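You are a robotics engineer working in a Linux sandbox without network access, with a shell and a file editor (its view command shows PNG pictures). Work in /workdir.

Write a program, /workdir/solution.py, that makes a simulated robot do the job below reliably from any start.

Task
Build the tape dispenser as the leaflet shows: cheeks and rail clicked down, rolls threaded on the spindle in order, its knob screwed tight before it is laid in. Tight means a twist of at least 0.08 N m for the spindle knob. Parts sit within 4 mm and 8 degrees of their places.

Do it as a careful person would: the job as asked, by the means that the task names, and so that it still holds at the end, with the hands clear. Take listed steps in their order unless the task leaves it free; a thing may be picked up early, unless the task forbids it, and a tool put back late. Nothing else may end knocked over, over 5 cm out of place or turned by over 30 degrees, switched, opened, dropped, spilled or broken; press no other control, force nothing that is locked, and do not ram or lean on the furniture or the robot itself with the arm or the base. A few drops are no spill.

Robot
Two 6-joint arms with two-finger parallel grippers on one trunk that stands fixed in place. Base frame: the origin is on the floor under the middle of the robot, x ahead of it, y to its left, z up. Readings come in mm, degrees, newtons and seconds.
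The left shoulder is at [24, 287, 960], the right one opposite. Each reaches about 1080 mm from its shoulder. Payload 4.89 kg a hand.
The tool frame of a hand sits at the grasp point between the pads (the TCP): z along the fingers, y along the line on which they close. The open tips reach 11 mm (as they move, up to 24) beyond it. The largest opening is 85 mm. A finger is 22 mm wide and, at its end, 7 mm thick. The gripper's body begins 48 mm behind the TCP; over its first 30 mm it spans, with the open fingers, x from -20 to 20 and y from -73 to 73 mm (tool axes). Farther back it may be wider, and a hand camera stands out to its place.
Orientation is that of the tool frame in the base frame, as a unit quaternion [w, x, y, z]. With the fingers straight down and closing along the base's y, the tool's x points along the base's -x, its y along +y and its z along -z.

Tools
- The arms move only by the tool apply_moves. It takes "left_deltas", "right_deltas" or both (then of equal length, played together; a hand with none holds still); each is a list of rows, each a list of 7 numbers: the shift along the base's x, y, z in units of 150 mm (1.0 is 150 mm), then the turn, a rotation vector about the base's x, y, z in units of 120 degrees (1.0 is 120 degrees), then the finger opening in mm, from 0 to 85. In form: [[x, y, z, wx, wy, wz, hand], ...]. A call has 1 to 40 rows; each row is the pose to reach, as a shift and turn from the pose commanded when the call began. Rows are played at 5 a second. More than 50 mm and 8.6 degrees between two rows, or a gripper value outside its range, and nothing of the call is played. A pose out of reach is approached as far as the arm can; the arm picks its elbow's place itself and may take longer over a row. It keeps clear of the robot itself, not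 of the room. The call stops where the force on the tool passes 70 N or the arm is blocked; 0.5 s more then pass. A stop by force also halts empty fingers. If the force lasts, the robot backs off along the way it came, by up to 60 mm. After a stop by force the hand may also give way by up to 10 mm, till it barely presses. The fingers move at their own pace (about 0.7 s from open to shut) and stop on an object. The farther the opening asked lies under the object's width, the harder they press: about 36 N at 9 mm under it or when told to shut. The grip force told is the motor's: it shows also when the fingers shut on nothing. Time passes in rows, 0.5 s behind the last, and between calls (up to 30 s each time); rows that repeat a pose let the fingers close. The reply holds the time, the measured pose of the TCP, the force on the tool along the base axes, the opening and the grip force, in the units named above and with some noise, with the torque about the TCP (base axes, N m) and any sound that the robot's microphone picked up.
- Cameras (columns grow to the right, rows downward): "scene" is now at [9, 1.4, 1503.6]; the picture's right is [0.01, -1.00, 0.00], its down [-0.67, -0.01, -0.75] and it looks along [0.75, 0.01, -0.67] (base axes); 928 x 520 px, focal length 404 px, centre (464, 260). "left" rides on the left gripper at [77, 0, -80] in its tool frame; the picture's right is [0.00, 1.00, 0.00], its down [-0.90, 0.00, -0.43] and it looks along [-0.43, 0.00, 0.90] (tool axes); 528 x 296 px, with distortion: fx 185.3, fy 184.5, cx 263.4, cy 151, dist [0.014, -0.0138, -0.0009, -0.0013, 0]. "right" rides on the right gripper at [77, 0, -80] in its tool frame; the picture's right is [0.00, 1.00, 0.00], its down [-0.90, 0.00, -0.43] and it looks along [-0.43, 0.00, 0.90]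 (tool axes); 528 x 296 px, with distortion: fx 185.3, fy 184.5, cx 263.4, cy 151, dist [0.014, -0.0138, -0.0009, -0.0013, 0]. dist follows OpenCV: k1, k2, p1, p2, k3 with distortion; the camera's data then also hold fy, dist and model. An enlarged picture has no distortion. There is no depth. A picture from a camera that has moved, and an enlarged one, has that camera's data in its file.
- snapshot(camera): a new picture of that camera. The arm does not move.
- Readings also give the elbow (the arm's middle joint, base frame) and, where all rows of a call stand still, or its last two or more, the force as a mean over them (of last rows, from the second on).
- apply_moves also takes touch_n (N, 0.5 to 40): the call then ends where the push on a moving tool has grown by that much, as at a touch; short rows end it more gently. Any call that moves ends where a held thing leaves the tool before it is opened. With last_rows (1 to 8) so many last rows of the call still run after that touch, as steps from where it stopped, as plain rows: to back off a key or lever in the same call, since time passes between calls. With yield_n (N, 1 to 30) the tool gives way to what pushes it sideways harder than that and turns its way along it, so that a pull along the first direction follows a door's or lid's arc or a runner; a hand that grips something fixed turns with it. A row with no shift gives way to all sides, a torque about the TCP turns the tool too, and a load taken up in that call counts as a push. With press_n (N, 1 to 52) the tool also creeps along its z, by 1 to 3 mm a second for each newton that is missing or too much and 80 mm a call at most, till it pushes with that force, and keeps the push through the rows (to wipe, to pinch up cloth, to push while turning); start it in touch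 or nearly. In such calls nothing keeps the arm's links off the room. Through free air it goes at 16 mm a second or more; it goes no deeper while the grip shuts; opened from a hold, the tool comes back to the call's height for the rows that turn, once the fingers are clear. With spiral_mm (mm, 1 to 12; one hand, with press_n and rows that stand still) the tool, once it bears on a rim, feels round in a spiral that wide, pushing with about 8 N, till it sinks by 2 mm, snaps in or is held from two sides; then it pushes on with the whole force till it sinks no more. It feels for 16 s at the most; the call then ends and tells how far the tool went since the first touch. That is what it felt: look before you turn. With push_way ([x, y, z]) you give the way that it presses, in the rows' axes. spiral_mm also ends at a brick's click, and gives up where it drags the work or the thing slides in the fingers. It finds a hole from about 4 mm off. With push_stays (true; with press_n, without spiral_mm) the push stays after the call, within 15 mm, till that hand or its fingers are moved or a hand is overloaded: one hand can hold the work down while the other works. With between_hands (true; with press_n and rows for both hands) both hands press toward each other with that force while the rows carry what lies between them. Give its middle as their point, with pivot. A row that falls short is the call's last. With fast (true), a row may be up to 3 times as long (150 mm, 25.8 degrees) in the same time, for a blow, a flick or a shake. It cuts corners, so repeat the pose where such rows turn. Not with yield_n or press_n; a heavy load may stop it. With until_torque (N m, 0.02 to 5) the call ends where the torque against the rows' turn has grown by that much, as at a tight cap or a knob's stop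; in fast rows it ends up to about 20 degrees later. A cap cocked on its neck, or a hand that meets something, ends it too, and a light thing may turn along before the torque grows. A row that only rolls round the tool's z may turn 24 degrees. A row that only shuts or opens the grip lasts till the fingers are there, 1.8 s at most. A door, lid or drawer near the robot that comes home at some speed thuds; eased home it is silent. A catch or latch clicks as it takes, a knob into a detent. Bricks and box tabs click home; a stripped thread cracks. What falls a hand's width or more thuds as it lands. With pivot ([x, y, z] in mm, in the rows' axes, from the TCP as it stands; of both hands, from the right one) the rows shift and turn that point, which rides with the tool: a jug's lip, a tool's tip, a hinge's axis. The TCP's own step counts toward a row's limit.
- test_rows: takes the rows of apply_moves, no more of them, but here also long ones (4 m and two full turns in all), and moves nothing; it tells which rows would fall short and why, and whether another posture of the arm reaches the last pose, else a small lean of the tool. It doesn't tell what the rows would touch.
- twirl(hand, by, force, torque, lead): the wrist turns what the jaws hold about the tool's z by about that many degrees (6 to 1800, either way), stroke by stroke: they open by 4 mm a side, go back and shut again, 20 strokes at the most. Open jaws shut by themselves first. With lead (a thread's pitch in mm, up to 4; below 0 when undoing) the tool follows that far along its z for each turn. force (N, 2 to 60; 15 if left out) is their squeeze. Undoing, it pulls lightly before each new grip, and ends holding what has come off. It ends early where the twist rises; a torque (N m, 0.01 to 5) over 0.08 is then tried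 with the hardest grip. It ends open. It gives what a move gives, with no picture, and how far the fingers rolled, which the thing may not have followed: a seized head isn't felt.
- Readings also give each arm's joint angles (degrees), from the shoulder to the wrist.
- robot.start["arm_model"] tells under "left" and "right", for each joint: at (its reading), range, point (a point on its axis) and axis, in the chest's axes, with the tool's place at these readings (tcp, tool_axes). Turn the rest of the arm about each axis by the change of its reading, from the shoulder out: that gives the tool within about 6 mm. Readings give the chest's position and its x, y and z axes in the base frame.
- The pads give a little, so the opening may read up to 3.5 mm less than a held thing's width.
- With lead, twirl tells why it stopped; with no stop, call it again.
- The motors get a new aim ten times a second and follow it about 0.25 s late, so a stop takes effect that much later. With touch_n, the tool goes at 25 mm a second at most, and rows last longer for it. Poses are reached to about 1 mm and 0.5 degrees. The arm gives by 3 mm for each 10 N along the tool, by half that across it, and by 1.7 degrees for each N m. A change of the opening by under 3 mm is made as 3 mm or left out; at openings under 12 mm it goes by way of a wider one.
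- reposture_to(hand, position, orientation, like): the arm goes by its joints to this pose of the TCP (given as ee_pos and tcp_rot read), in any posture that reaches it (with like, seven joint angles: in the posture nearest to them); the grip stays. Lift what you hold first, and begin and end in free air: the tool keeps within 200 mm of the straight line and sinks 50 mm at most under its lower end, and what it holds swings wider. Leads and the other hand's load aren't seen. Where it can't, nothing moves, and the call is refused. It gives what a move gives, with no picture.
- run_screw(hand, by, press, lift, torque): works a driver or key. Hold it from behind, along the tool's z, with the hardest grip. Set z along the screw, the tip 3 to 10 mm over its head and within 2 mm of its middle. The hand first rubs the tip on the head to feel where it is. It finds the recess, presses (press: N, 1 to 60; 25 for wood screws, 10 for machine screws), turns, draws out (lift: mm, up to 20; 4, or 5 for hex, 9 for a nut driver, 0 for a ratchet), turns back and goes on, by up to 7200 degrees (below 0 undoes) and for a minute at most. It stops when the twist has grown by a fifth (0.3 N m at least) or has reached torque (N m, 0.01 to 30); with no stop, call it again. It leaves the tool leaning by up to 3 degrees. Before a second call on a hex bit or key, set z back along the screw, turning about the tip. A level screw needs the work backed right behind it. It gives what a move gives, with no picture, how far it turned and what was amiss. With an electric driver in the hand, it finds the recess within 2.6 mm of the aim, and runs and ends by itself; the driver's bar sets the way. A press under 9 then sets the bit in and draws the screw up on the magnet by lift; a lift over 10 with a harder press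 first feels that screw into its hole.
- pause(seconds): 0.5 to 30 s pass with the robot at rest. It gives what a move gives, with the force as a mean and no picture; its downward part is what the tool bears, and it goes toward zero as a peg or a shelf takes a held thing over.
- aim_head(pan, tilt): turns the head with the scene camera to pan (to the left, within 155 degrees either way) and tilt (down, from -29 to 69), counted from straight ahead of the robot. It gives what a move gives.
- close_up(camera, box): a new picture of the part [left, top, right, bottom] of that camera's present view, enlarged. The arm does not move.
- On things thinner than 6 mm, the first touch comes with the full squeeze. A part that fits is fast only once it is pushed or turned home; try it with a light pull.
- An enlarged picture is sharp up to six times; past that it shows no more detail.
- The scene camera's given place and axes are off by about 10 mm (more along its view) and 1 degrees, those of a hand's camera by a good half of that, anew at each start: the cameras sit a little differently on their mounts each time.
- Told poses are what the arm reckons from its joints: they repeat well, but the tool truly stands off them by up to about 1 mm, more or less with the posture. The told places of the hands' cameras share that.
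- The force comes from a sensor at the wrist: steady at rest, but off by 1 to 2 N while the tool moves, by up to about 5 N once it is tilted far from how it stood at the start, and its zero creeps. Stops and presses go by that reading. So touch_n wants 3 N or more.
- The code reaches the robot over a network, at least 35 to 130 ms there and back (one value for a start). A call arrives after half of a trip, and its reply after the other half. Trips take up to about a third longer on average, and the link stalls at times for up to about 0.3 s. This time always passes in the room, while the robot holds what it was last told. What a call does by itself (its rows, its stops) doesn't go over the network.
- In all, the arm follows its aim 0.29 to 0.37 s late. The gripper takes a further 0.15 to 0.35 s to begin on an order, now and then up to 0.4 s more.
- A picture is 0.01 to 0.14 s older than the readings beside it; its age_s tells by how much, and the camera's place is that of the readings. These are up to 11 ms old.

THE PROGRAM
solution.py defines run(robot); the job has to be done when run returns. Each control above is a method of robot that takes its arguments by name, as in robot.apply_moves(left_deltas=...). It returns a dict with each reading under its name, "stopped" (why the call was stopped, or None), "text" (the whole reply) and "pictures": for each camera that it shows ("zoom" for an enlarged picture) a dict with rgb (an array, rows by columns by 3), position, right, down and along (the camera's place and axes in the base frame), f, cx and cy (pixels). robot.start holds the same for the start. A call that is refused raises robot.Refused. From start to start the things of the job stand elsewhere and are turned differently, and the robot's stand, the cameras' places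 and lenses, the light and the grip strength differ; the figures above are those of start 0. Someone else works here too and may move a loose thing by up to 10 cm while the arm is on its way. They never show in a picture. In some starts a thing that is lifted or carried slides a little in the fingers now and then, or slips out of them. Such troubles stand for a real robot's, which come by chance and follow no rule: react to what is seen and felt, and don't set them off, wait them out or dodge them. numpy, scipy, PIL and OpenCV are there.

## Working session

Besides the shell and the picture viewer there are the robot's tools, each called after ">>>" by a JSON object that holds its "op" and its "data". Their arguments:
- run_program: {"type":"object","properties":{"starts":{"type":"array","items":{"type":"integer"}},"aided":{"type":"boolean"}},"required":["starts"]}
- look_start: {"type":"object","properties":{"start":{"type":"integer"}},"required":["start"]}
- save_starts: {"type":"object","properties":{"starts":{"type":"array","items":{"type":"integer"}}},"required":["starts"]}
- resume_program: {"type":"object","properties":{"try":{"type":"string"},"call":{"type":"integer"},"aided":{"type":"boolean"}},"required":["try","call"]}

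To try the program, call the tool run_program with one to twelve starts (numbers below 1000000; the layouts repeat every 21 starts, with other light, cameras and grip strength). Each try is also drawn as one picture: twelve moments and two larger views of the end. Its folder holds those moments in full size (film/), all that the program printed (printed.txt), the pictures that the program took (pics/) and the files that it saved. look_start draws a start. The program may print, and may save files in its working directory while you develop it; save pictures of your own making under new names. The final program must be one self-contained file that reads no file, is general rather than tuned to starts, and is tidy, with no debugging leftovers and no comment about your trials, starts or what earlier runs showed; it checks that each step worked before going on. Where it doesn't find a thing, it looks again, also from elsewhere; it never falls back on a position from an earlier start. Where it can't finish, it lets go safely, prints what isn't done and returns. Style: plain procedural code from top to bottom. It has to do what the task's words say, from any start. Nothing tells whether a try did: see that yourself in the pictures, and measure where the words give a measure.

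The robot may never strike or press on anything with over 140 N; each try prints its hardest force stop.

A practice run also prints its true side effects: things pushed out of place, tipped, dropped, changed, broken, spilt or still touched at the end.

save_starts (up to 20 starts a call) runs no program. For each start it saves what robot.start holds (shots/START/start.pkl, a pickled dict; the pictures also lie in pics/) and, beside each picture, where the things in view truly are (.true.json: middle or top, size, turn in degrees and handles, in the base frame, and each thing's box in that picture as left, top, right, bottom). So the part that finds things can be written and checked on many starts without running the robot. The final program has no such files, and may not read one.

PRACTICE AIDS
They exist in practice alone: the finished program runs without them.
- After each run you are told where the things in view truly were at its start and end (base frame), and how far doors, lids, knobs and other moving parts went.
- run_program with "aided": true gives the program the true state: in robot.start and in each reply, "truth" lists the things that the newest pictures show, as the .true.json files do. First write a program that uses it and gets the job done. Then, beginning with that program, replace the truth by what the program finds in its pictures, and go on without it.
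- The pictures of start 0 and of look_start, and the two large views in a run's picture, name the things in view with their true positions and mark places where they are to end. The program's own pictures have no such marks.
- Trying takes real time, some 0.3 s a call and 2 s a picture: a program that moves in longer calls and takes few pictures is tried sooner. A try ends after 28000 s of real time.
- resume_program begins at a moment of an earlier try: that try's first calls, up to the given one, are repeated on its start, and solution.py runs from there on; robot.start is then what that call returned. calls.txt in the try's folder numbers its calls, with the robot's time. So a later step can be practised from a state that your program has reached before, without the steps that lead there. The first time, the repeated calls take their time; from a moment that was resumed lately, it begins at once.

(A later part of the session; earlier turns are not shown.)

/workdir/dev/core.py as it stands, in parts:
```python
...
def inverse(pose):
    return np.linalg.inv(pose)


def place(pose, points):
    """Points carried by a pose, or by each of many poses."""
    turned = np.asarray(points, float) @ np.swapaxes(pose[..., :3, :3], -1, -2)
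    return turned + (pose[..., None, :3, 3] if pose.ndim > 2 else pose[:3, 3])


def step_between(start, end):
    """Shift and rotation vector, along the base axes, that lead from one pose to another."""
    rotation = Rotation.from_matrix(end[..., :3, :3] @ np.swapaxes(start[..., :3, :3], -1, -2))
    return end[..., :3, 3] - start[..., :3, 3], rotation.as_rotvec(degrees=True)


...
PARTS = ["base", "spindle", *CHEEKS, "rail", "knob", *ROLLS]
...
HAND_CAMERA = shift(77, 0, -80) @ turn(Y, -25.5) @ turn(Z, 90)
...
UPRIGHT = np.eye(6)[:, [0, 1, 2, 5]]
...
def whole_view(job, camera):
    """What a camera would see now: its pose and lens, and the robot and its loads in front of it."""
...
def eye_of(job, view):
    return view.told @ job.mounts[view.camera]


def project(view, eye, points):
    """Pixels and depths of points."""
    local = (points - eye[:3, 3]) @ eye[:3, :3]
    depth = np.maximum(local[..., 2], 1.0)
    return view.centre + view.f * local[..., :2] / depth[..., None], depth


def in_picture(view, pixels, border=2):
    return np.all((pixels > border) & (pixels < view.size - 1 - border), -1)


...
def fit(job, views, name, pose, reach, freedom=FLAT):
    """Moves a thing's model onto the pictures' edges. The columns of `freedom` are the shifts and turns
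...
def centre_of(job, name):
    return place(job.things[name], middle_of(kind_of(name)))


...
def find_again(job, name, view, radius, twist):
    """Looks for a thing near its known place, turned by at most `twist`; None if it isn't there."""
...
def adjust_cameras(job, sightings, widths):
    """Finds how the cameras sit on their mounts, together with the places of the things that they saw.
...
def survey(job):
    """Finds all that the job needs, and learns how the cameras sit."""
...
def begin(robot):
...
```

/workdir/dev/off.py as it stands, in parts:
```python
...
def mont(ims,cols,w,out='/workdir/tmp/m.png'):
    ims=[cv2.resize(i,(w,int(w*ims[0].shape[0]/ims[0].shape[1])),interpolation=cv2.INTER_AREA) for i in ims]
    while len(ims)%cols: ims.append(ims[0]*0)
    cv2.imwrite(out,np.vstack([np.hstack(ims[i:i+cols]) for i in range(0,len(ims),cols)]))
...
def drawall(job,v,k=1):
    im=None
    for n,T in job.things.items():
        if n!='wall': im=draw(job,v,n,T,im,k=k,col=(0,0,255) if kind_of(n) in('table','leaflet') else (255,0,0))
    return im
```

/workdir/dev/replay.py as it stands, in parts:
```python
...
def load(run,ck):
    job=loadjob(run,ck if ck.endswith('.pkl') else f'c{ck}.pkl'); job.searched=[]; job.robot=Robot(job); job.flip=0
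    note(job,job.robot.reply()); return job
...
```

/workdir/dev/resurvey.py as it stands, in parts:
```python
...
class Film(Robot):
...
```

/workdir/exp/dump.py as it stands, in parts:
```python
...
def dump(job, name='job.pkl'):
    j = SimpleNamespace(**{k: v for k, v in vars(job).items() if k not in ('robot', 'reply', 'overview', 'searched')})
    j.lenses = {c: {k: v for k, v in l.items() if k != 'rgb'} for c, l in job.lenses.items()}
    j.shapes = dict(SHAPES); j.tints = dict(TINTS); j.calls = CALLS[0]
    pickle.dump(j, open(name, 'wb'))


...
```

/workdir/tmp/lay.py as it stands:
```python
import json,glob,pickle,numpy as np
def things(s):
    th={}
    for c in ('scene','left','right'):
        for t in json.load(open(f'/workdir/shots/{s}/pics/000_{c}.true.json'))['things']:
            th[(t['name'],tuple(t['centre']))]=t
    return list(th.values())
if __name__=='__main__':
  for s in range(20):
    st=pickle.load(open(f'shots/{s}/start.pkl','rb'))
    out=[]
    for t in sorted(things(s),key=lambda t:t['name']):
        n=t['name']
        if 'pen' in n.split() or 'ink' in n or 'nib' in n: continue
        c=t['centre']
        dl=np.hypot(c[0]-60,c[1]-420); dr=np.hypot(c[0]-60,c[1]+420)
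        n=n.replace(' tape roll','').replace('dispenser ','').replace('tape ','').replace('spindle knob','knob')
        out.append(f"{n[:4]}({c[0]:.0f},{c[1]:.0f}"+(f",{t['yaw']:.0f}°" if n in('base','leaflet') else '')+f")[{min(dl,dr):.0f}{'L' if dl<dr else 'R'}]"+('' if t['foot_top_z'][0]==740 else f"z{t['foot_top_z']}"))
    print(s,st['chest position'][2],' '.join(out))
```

View /workdir/tmp/m.png

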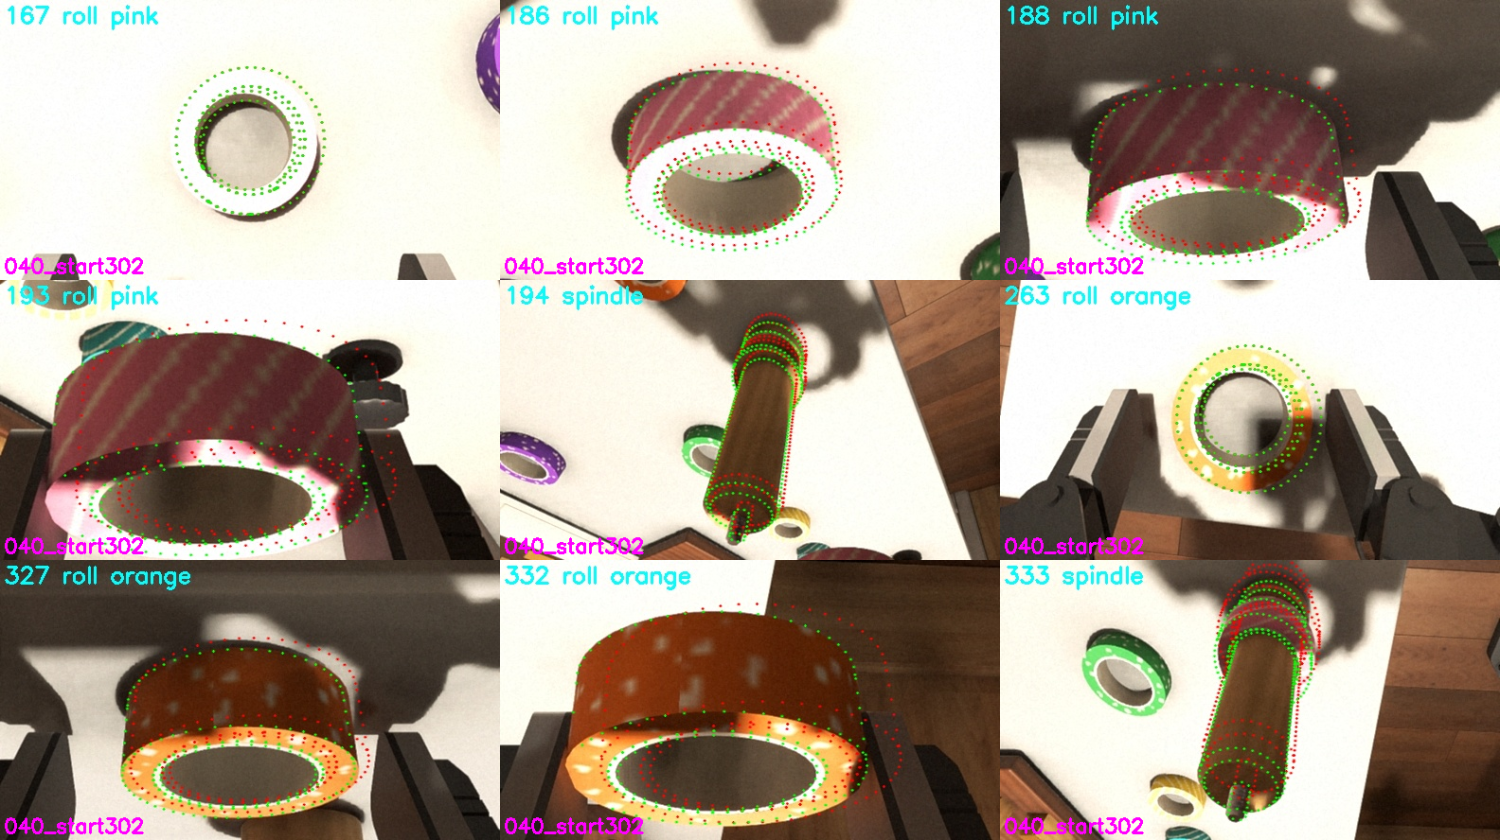

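```bash
cd /workdir && awk '$1<=26' runs/040_start302/trace.txt | cut -d' ' -f2- | sed 's/again //' | tr '\n' ';' | cut -c1-3000; echo; cat tmp/c3.py; sed -n 1,28p dev/off.py; ls runs/040_start302/pics | head -40 | tr '\n' ' '; sed -n 1,27p runs/040_start302/calls.txt | tr '\n' ';'
```

```text
base 0.42/0.35;spindle 0.50/0.42;cheek one 0.58/0.52;cheek two 0.53/0.45;rail 0.55/0.50;knob 0.55/0.38;roll pink 0.37/0.17;roll orange 0.47/0.32;roll yellow 0.40/0.28;roll green 0.55/0.43;roll teal 0.48/0.34;roll purple 0.56/0.40;base left 0.51 0.36;cheek two left 0.42 0.2;roll yellow left 0.2 0.13;roll green left 0.4 0.33;roll teal left 0.33 0.25;base left 0.44 0.33;cheek two left 0.45 0.2;roll yellow left 0.24 0.14;roll green left 0.45 0.38;roll teal left 0.34 0.25;knob left 0.34 0.17;roll yellow left 0.23 0.14;roll green left 0.38 0.3;roll teal left 0.26 0.15;roll purple left 0.44 0.31;base left 0.41 0.29;cheek two left 0.22 0.09;knob left 0.54 0.19;roll yellow left 0.27 0.12;roll green left 0.4 0.34;roll teal left 0.39 0.25;roll purple left 0.49 0.37;cheek two right 0.49 0.22;roll yellow right 0.38 0.14;roll green right 0.47 0.35;roll teal right 0.37 0.28;cheek two right 0.51 0.39;knob right 0.48 0.27;roll yellow right 0.3 0.18;roll green right 0.55 0.46;roll teal right 0.44 0.33;base right 0.5 0.35;knob right 0.5 0.2;roll yellow right 0.34 0.16;roll green right 0.37 0.23;roll teal right 0.41 0.31;base right 0.4 0.31;cheek two right 0.45 0.23;knob right 0.48 0.28;roll yellow right 0.3 0.15;roll teal right 0.35 0.22;36;base left 0.49 0.37;cheek two left 0.59 0.26;rail left 0.51 0.29;knob left 0.57 0.27;roll yellow left 0.35 0.23;roll green left 0.51 0.39;roll teal left 0.45 0.33;base left 0.61 0.5;spindle left 0.51 0.37;cheek two left 0.52 0.24;rail left 0.49 0.35;roll orange left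 0.48 0.25;roll yellow left 0.34 0.21;roll green left 0.51 0.43;roll teal left 0.44 0.34;base left 0.53 0.44;knob left 0.56 0.32;roll yellow left 0.32 0.21;roll green left 0.48 0.37;roll teal left 0.36 0.23;roll purple left 0.55 0.42;base left 0.59 0.45;cheek two left 0.55 0.14;knob left 0.7 0.24;roll yellow left 0.34 0.21;roll green left 0.46 0.38;roll teal left 0.43 0.3;roll purple left 0.57 0.42;cheek two right 0.48 0.22;roll yellow right 0.37 0.14;roll green right 0.49 0.38;roll teal right 0.38 0.29;cheek two right 0.52 0.43;knob right 0.52 0.3;roll yellow right 0.31 0.19;roll green right 0.55 0.46;roll teal right 0.46 0.35;base right 0.57 0.43;knob right 0.55 0.28;roll yellow right 0.35 0.16;roll green right 0.38 0.23;roll teal right 0.41 0.29;base right 0.4 0.31;cheek two right 0.46 0.24;knob right 0.49 0.28;roll yellow right 0.3 0.15;roll teal right 0.35 0.23;47;===== find the parts robot time 101.1 cpu 60;

import sys; sys.path.insert(0,'/workdir/dev')
from resurvey import *
def first(run):
    r=Film(run); job=begin(r); r.job=job
    core.follow=lambda job,hand,path,*a,**k: job.tool.__setitem__(hand,path[-1])
    job.things, job.mounts = {}, {camera: np.eye(4) for camera in PICTURE_SIZE}
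    core.find_desk(job)
    for hand in HANDS: park(job, hand)
    return job, table_pictures(job)
if __name__=='__main__':
  ims=[]
  for run,upto in (('033_start11','base'),('033_start7','rail')):
    job,pics=first(run); print(job.things['table'][:3,3].round())
    for name in PARTS:
        finds=resting_finds(job,name,pics)
        if name==upto:
            for f in finds:
                v=f.sightings[0].view if f.sightings else None
                print(name,mid(name,f.pose).round(),round(yaw_of(f.pose)),'%.2f %.2f'%(f.support,f.merit),v and len(f.sightings[0].local),v and round(share_in_sight(supposing(job,things={name:f.pose}),v,name),2))
            for f in finds[:2]: ims.append(draw(job,f.sightings[0].view,name,f.pose))
            ims.append(cv2.cvtColor((255*likeness(job,pics[0][0],name)).astype(np.uint8),cv2.COLOR_GRAY2BGR))
            break
        job.things[name]=finds[0].pose
  mont(ims,3,500)
import sys,json,glob,pickle,time
sys.path.insert(0,'/workdir/dev'); sys.path.insert(0,'/workdir/tmp')
from core import *
def blank():
    return SimpleNamespace(tool={h:arm_at(h,PARKED)[0][0] for h in HANDS},opening={h:85. for h in HANDS},asked={h:85. for h in HANDS},
        load={h:None for h in HANDS},things={},clutter=None,loose=list(PARTS),seats={},setbacks=0,headroom=0.,girth=0.,cramped=False,mounts={c:np.eye(4) for c in ('scene','left','right')})
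def loadpic(f):
    f=f[:-4] if f.endswith('.png') else f
    c=json.load(open(f+'.json')); c['rgb']=cv2.imread(f+'.png')[:,:,::-1].copy(); return c
def draw(job,view,name,pose,im=None,col=(0,255,0),spacing=None,k=1):
    if im is None: im=cv2.resize(view.rgb.astype(np.uint8)[:,:,::-1].copy(),None,fx=k,fy=k,interpolation=cv2.INTER_CUBIC)
    kind=kind_of(name); eye=eye_of(job,view)
    l,_=edges_of(kind,pose,eye,spacing or max(1.5,np.ptp(bounds_of(kind),axis=0).max()/100)); P=place(pose,l); P=P[in_sight(job,view,name,pose,P)]
    for u in project(view,eye,P)[0]:
        u=(u+.5)*k-.5
        cv2.circle(im,(int(round(u[0]*8)),int(round(u[1]*8))),6,col,-1,cv2.LINE_AA,3)
    return im
def mont(ims,cols,w,out='/workdir/tmp/m.png'):
    ims=[cv2.resize(i,(w,int(w*ims[0].shape[0]/ims[0].shape[1])),interpolation=cv2.INTER_AREA) for i in ims]
    while len(ims)%cols: ims.append(ims[0]*0)
    cv2.imwrite(out,np.vstack([np.hstack(ims[i:i+cols]) for i in range(0,len(ims),cols)]))
def label(im,t):
    cv2.putText(im,str(t),(4,24),0,0.8,(255,255,0),2); return im
def yaw_of(T): return np.degrees(np.arctan2(T[1,0],T[0,0]))
import lay
def true_things(s,th=None):
    th=th or pickle.load(open(f'/workdir/survey/{s}/truth.pkl','rb')); out={}; n=0
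    for t in th:
000_left.json 000_left.png 000_right.json 000_right.png 000_scene.json 000_scene.png 004_scene.json 004_scene.png 005_zoom.json 005_zoom.png 006_zoom.json 006_zoom.png 007_zoom.json 007_zoom.png 010_zoom.json 010_zoom.png 013_zoom.json 013_zoom.png 016_zoom.json 016_zoom.png 019_zoom.json 019_zoom.png 023_zoom.json 023_zoom.png 026_zoom.json 026_zoom.png 030_zoom.json 030_zoom.png 034_zoom.json 034_zoom.png 036_scene.json 036_scene.png 037_zoom.json 037_zoom.png 038_zoom.json 038_zoom.png 039_zoom.json 039_zoom.png 042_zoom.json 042_zoom.png 1 2.7 s apply_moves;2 5.5 s apply_moves;3 5.5 s snapshot;4 8.0 s close_up;5 8.1 s close_up;6 8.1 s close_up;7 42.3 s apply_moves;8 42.3 s close_up;9 48.9 s apply_moves;10 49.0 s close_up;11 57.5 s apply_moves;12 57.6 s close_up;13 64.4 s apply_moves;14 64.4 s close_up;15 68.6 s apply_moves;16 72.8 s apply_moves;17 72.9 s close_up;18 79.6 s apply_moves;19 79.7 s close_up;20 84.9 s apply_moves;21 89.8 s apply_moves;22 89.9 s close_up;23 96.7 s apply_moves;24 96.7 s close_up;25 101.1 s apply_moves;26 124.4 s snapshot;27 125.7 s close_up;
```

```bash
cd /workdir && cat dev/resurvey.py
```

```text
"""resurvey.py RUN...: the survey again, on the pictures that a run took"""
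import sys; sys.path.insert(0,'/workdir/dev')
from dry import *
class Film(Robot):
    def __init__(s,run):
        s.rows=0; s.width={h:0 for h in HANDS}
        s.files=[f for f in sorted(glob.glob(f'/workdir/runs/{run}/pics/*.png')) if '/000_' not in f]
        s.scenes=[f for f in s.files if f.endswith('scene.png')]; s.files=[f for f in s.files if f not in s.scenes]
        pics={c:loadpic(f'/workdir/runs/{run}/pics/000_{c}') for c in PICTURE_SIZE}
        s.job=SimpleNamespace(tool={h:arm_at(h,PARKED)[0][0] for h in HANDS},asked={h:85. for h in HANDS})
        s.start=s.reply(pictures=pics)
    def snapshot(s,camera): return {'pictures':{camera:loadpic(s.scenes.pop(0) if len(s.scenes)>1 else s.scenes[0])}}
    def close_up(s,camera,box): return {'pictures':{'zoom':loadpic(s.files.pop(0))}}
def resurvey(run):
    r=Film(run); job=begin(r); r.job=job
    f=core.follow
    core.follow=lambda job,hand,path,*a,**k: job.tool.__setitem__(hand,path[-1])
    core.survey(job); core.follow=f
    return job
if __name__=='__main__':
    import cProfile,pstats
    core.trace=lambda *a: None if a[0]=='again' else print(*a,end='; ')
    p=cProfile.Profile(); p.enable(); job=resurvey(sys.argv[1]); p.disable(); print()
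    pstats.Stats(p).sort_stats('cumtime').print_stats(int(sys.argv[2]))
```

```bash
cd /workdir && cat > tmp/d4.py <<'E'
"""d4.py RUN: record the calibration's inputs"""
import sys; sys.path.insert(0,'/workdir/dev')
from resurvey import *
import copy
core.trace=lambda *a: None
class Done(Exception): pass
def record(run):
    r=Film(run); job=begin(r); r.job=job; rec=SimpleNamespace(views=[])
    core.follow=lambda job,hand,path,*a,**k: job.tool.__setitem__(hand,path[-1])
    cu,cal=core.close_up,core.calibrate
    def close_up(job,camera,points):
        v=cu(job,camera,points)
        if camera!='scene':
            job.tool[camera]=v.told@inverse(HAND_CAMERA); v.balls=whole_view(job,camera).balls; rec.views.append(v)
        return v
    def calibrate(job,sightings):
        rec.things=dict(job.things); rec.sightings=sightings; cal(job,sightings); raise Done
    core.close_up,core.calibrate=close_up,calibrate
    try: core.survey(job)
    except Done: pass
    core.close_up,core.calibrate=cu,cal
    del job.robot; rec.job=job
    for v in rec.views+[f.view for _,f in rec.sightings]: v.maps={}; v.rgb=v.rgb.astype(np.uint8)
    job.reply=None; job.lenses={c:{k:v for k,v in l.items() if k!='rgb'} for c,l in job.lenses.items()}
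    pickle.dump(rec,open(f'/workdir/tmp/cal_{run}.pkl','wb'))
    return rec
def loadrec(run):
    rec=pickle.load(open(f'/workdir/tmp/cal_{run}.pkl','rb'))
    for v in rec.views+[f.view for _,f in rec.sightings]: v.rgb=v.rgb.astype(np.float32)
    return rec
def six(job): return [np.round(np.concatenate(step_between(np.eye(4),job.mounts[c])),1).tolist() for c in ('scene','left','right')]
if __name__=='__main__':
    for run in sys.argv[1:]:
        rec=record(run); print(run,*six(rec.job),flush=True)
    rec=loadrec(run)
    mont([drawall(rec.job,v) for v in rec.views],2,760)
E
time python tmp/d4.py 040_start302
```

```text
040_start302 [4.4, -5.2, 15.4, -0.4, 0.0, 0.5] [4.4, 0.8, -12.2, -0.7, -0.3, -0.0] [-6.6, 5.9, 1.8, 1.1, 0.3, 0.9]
real	1m2.146s
user	1m37.590s
sys	0m1.277s
```

View /workdir/tmp/m.png

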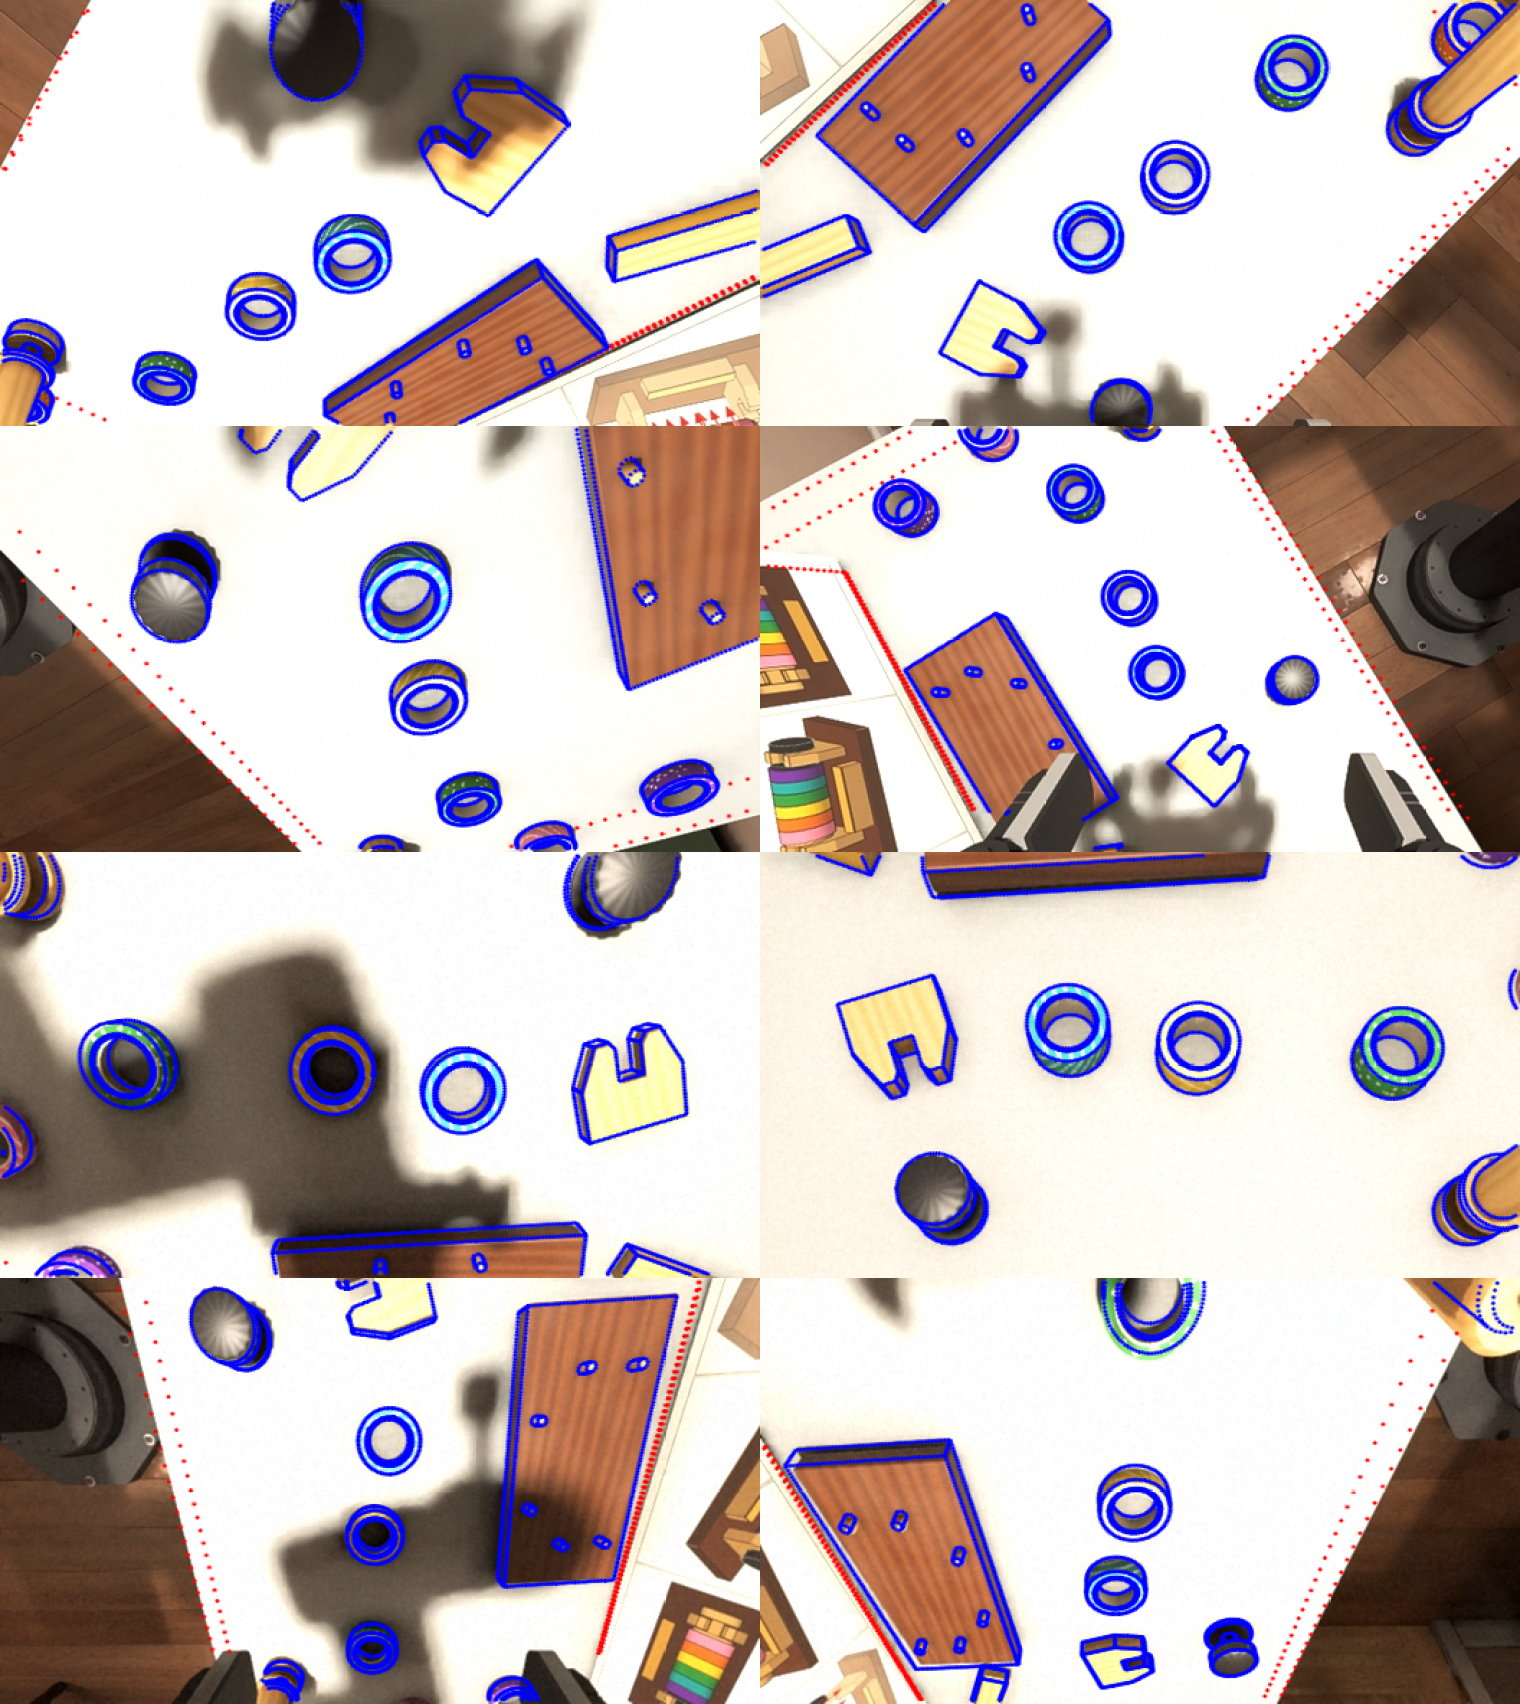

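```bash
cd /workdir && cat > tmp/d5.py <<'E'
import sys; sys.path.insert(0,'/workdir/tmp')
from d4 import *
rec=loadrec(sys.argv[1]); job=rec.job; views=rec.views; sightings=rec.sightings
def rnd(radius,widths,show=False):
    close=[]
    for k,view in enumerate(views):
        row=[]
        for name in [name for name in PARTS if name in job.things]:
            if in_picture(view, project(view, eye_of(job, view), centre_of(job, name))[0], 20):
                found = find_again(job, name, view, radius, 0)
                if found:
                    f=fit(job, [view], name, found.pose, 4, UPRIGHT)
                    close += [(name, edges) for edges in f.sightings]
                    e=f.sightings[0]; m=((project(view,eye_of(job,view),place(job.things[name],e.local))[0]-e.pixels)*e.normals).sum(1)-e.aim
                    row.append(f"{name[-6:]} {(mid(name,f.pose)-centre_of(job,name)).round(1).tolist()} {np.sqrt(np.mean((m*e.trust/np.hypot(e.scale,1.7))**2)):.2f}")
        if show: print(k,view.camera,view.told[:3,3].round(),' | '.join(row))
    adjust_cameras(job, sightings + close, widths)
    print(len(close),*six(job),flush=True)
print(*six(job))
rnd(8,(1.5,0.7,0.4),True)
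for i in range(3): rnd(8,(1.5,0.7,0.4),i==2)
E
time python tmp/d5.py 040_start302
```

```text
[4.4, -5.2, 15.4, -0.4, 0.0, 0.5] [4.4, 0.8, -12.2, -0.7, -0.3, -0.0] [-6.6, 5.9, 1.8, 1.1, 0.3, 0.9]
0 left [ 627.   56. 1011.] base [-1.7, 0.2, 1.4] 0.14 | ek two [0.2, -0.3, -0.6] 0.11 | rail [-0.4, -0.2, 0.2] 0.11 | knob [0.6, -1.0, -2.9] 0.16 | yellow [3.1, -5.2, -6.0] 0.22 |  green [1.0, -3.1, -1.9] 0.18 | l teal [1.1, -1.9, -2.7] 0.20
1 left [ 703.  -19. 1072.] base [0.3, -1.0, -1.5] 0.29 | pindle [-0.3, -2.0, -2.1] 0.14 | ek two [-0.2, -0.4, 0.3] 0.11 | rail [0.1, 0.1, -0.6] 0.13 | orange [-0.1, -1.0, -1.0] 0.10 | yellow [1.2, -3.5, -8.6] 0.26 |  green [-0.1, -1.4, -1.5] 0.15 | l teal [0.2, -1.2, -3.7] 0.21
2 left [ 807.   91. 1010.] base [1.7, -4.1, -4.2] 0.27 | knob [-0.8, -1.6, -3.9] 0.34 | yellow [0.7, -3.4, -3.6] 0.25 |  green [-0.1, -3.8, -3.0] 0.14 | l teal [-0.1, -2.6, -4.0] 0.15 | purple [0.4, -3.1, -2.1] 0.13
3 left [ 7.530e+02 -1.000e+00  1.072e+03] base [3.0, -2.6, -4.3] 0.31 | ek two [-0.3, -1.0, 4.6] 0.17 | knob [0.6, -0.9, -3.1] 0.32 | yellow [1.4, -4.3, -9.8] 0.23 |  green [1.2, -2.1, -3.0] 0.19 | l teal [1.1, -0.9, -4.2] 0.18 | purple [1.3, -1.9, -2.1] 0.12
4 right [ 723. -101. 1027.] ek two [1.3, 1.7, 0.5] 0.56 | yellow [0.6, 0.5, -0.8] 0.17 |  green [1.0, 0.1, -5.6] 0.66 | l teal [1.1, 1.0, -2.9] 0.19
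5 right [ 579. -101. 1073.] ek two [1.5, 1.0, -1.9] 0.17 | knob [2.5, 3.2, -7.4] 0.38 | yellow [2.6, -0.3, -5.4] 0.18 |  green [-1.1, 0.4, 1.2] 0.15 | l teal [1.1, 0.6, -2.1] 0.15
6 right [ 784.  -38. 1027.] base [-0.1, 1.2, -0.6] 0.34 | knob [-2.5, 2.1, -5.6] 0.42 | yellow [-1.2, -0.2, -5.4] 0.27 |  green [-1.5, 2.5, -2.4] 0.45 | l teal [0.3, 1.9, -5.6] 0.45
7 right [ 784. -324. 1011.] base [-0.5, 3.5, -0.9] 0.47 | ek two [-1.5, 2.9, -2.9] 0.25 | knob [-1.9, 5.0, -3.9] 0.20 | yellow [1.1, 4.1, -4.6] 0.31 | l teal [0.0, 5.5, -5.8] 0.17
47 [4.7, -5.5, 15.8, -0.4, 0.0, 0.6] [4.4, 0.9, -11.9, -0.7, -0.3, -0.0] [-7.3, 5.9, 2.6, 1.2, 0.4, 1.0]
47 [4.6, -6.1, 16.8, -0.4, 0.0, 0.6] [4.3, 0.9, -11.7, -0.7, -0.3, -0.0] [-7.5, 5.9, 2.8, 1.2, 0.5, 1.0]
47 [4.7, -5.7, 16.0, -0.4, 0.0, 0.5] [4.3, 1.0, -11.8, -0.6, -0.3, -0.0] [-7.5, 6.0, 2.8, 1.2, 0.5, 1.0]
0 left [ 627.   56. 1011.] base [-1.4, 0.0, 1.0] 0.13 | ek two [0.4, -0.2, -0.9] 0.08 | rail [-0.3, -0.2, 0.2] 0.11 | knob [0.7, -1.0, -3.3] 0.17 | yellow [3.2, -5.2, -6.2] 0.22 |  green [1.1, -3.0, -2.0] 0.15 | l teal [1.2, -1.8, -2.8] 0.18
1 left [ 703.  -19. 1072.] base [0.5, -1.1, -1.8] 0.30 | pindle [-0.2, -2.0, -2.4] 0.12 | ek two [-0.2, -0.2, 0.0] 0.10 | rail [0.1, 0.1, -0.5] 0.13 | orange [0.0, -0.9, -1.0] 0.10 | yellow [1.3, -3.4, -8.8] 0.25 |  green [0.0, -1.3, -1.7] 0.12 | l teal [0.3, -1.1, -3.9] 0.19
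2 left [ 807.   91. 1010.] base [1.7, -4.3, -4.3] 0.26 | knob [-1.1, -1.6, -4.1] 0.28 | yellow [0.1, -4.1, -4.6] 0.20 |  green [-0.2, -3.8, -3.3] 0.14 | l teal [-0.2, -2.6, -4.1] 0.14 | purple [0.4, -3.2, -2.2] 0.13
3 left [ 7.530e+02 -1.000e+00  1.072e+03] base [3.0, -2.7, -4.7] 0.30 | ek two [-0.4, -0.9, 4.2] 0.16 | knob [0.4, -0.8, -3.4] 0.29 | yellow [1.3, -4.3, -10.0] 0.22 |  green [1.2, -2.1, -3.2] 0.19 | l teal [1.0, -0.9, -4.4] 0.17 | purple [1.4, -2.1, -2.3] 0.12
4 right [ 723. -101. 1027.] ek two [1.5, 1.8, 0.0] 0.54 | yellow [0.6, 0.4, -1.5] 0.16 |  green [1.1, 0.1, -6.8] 0.78 | l teal [1.2, 1.0, -3.5] 0.19
5 right [ 579. -101. 1073.] ek two [2.0, 1.0, -2.6] 0.14 | knob [2.9, 3.3, -8.1] 0.37 | yellow [2.8, -0.5, -5.8] 0.18 |  green [-1.1, 0.4, 1.0] 0.15 | l teal [1.5, 0.5, -2.6] 0.14
6 right [ 784.  -38. 1027.] base [-0.0, 1.0, -1.1] 0.33 | knob [-2.7, 2.2, -6.4] 0.43 | yellow [-1.4, -0.1, -5.8] 0.31 |  green [-1.7, 3.0, -2.8] 0.52 | l teal [0.2, 1.9, -6.4] 0.46
7 right [ 784. -324. 1011.] base [-1.9, 1.4, 3.0] 0.48 | ek two [-1.6, 2.8, -3.1] 0.28 | knob [-1.9, 4.6, -3.8] 0.21 | yellow [1.1, 4.5, -5.0] 0.33 | l teal [0.0, 5.8, -6.2] 0.18
47 [4.7, -6.2, 16.9, -0.4, 0.0, 0.6] [4.3, 0.9, -11.6, -0.7, -0.3, 0.0] [-7.6, 5.9, 2.9, 1.2, 0.5, 1.0]
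real	0m49.912s
user	1m36.048s
sys	0m0.307s
```

```bash
cd /workdir && ls && wc -l src/* && ls tries 2>/dev/null | tail -20; ls runs 2>/dev/null | tail -20
```

```text
build.py
dev
exp
pics
runs
shots
solution.py
src
start0
survey
tmp
   106 src/10_head.py
   160 src/20_shapes.py
   138 src/30_arm.py
   122 src/40_motion.py
   218 src/50_vision.py
   223 src/55_search.py
   438 src/60_look.py
   309 src/70_grasp.py
   178 src/75_arrange.py
   427 src/80_steps.py
    75 src/90_run.py
  2394 total
036_start39
037_start106
037_start109
037_start117
037_start122
037_start124
037_start37
038_start109
039_start109
039_start203
039_start215
039_start228
039_start233
039_start240
040_start301
040_start302
040_start304
040_start305
040_start307
040_start309
```

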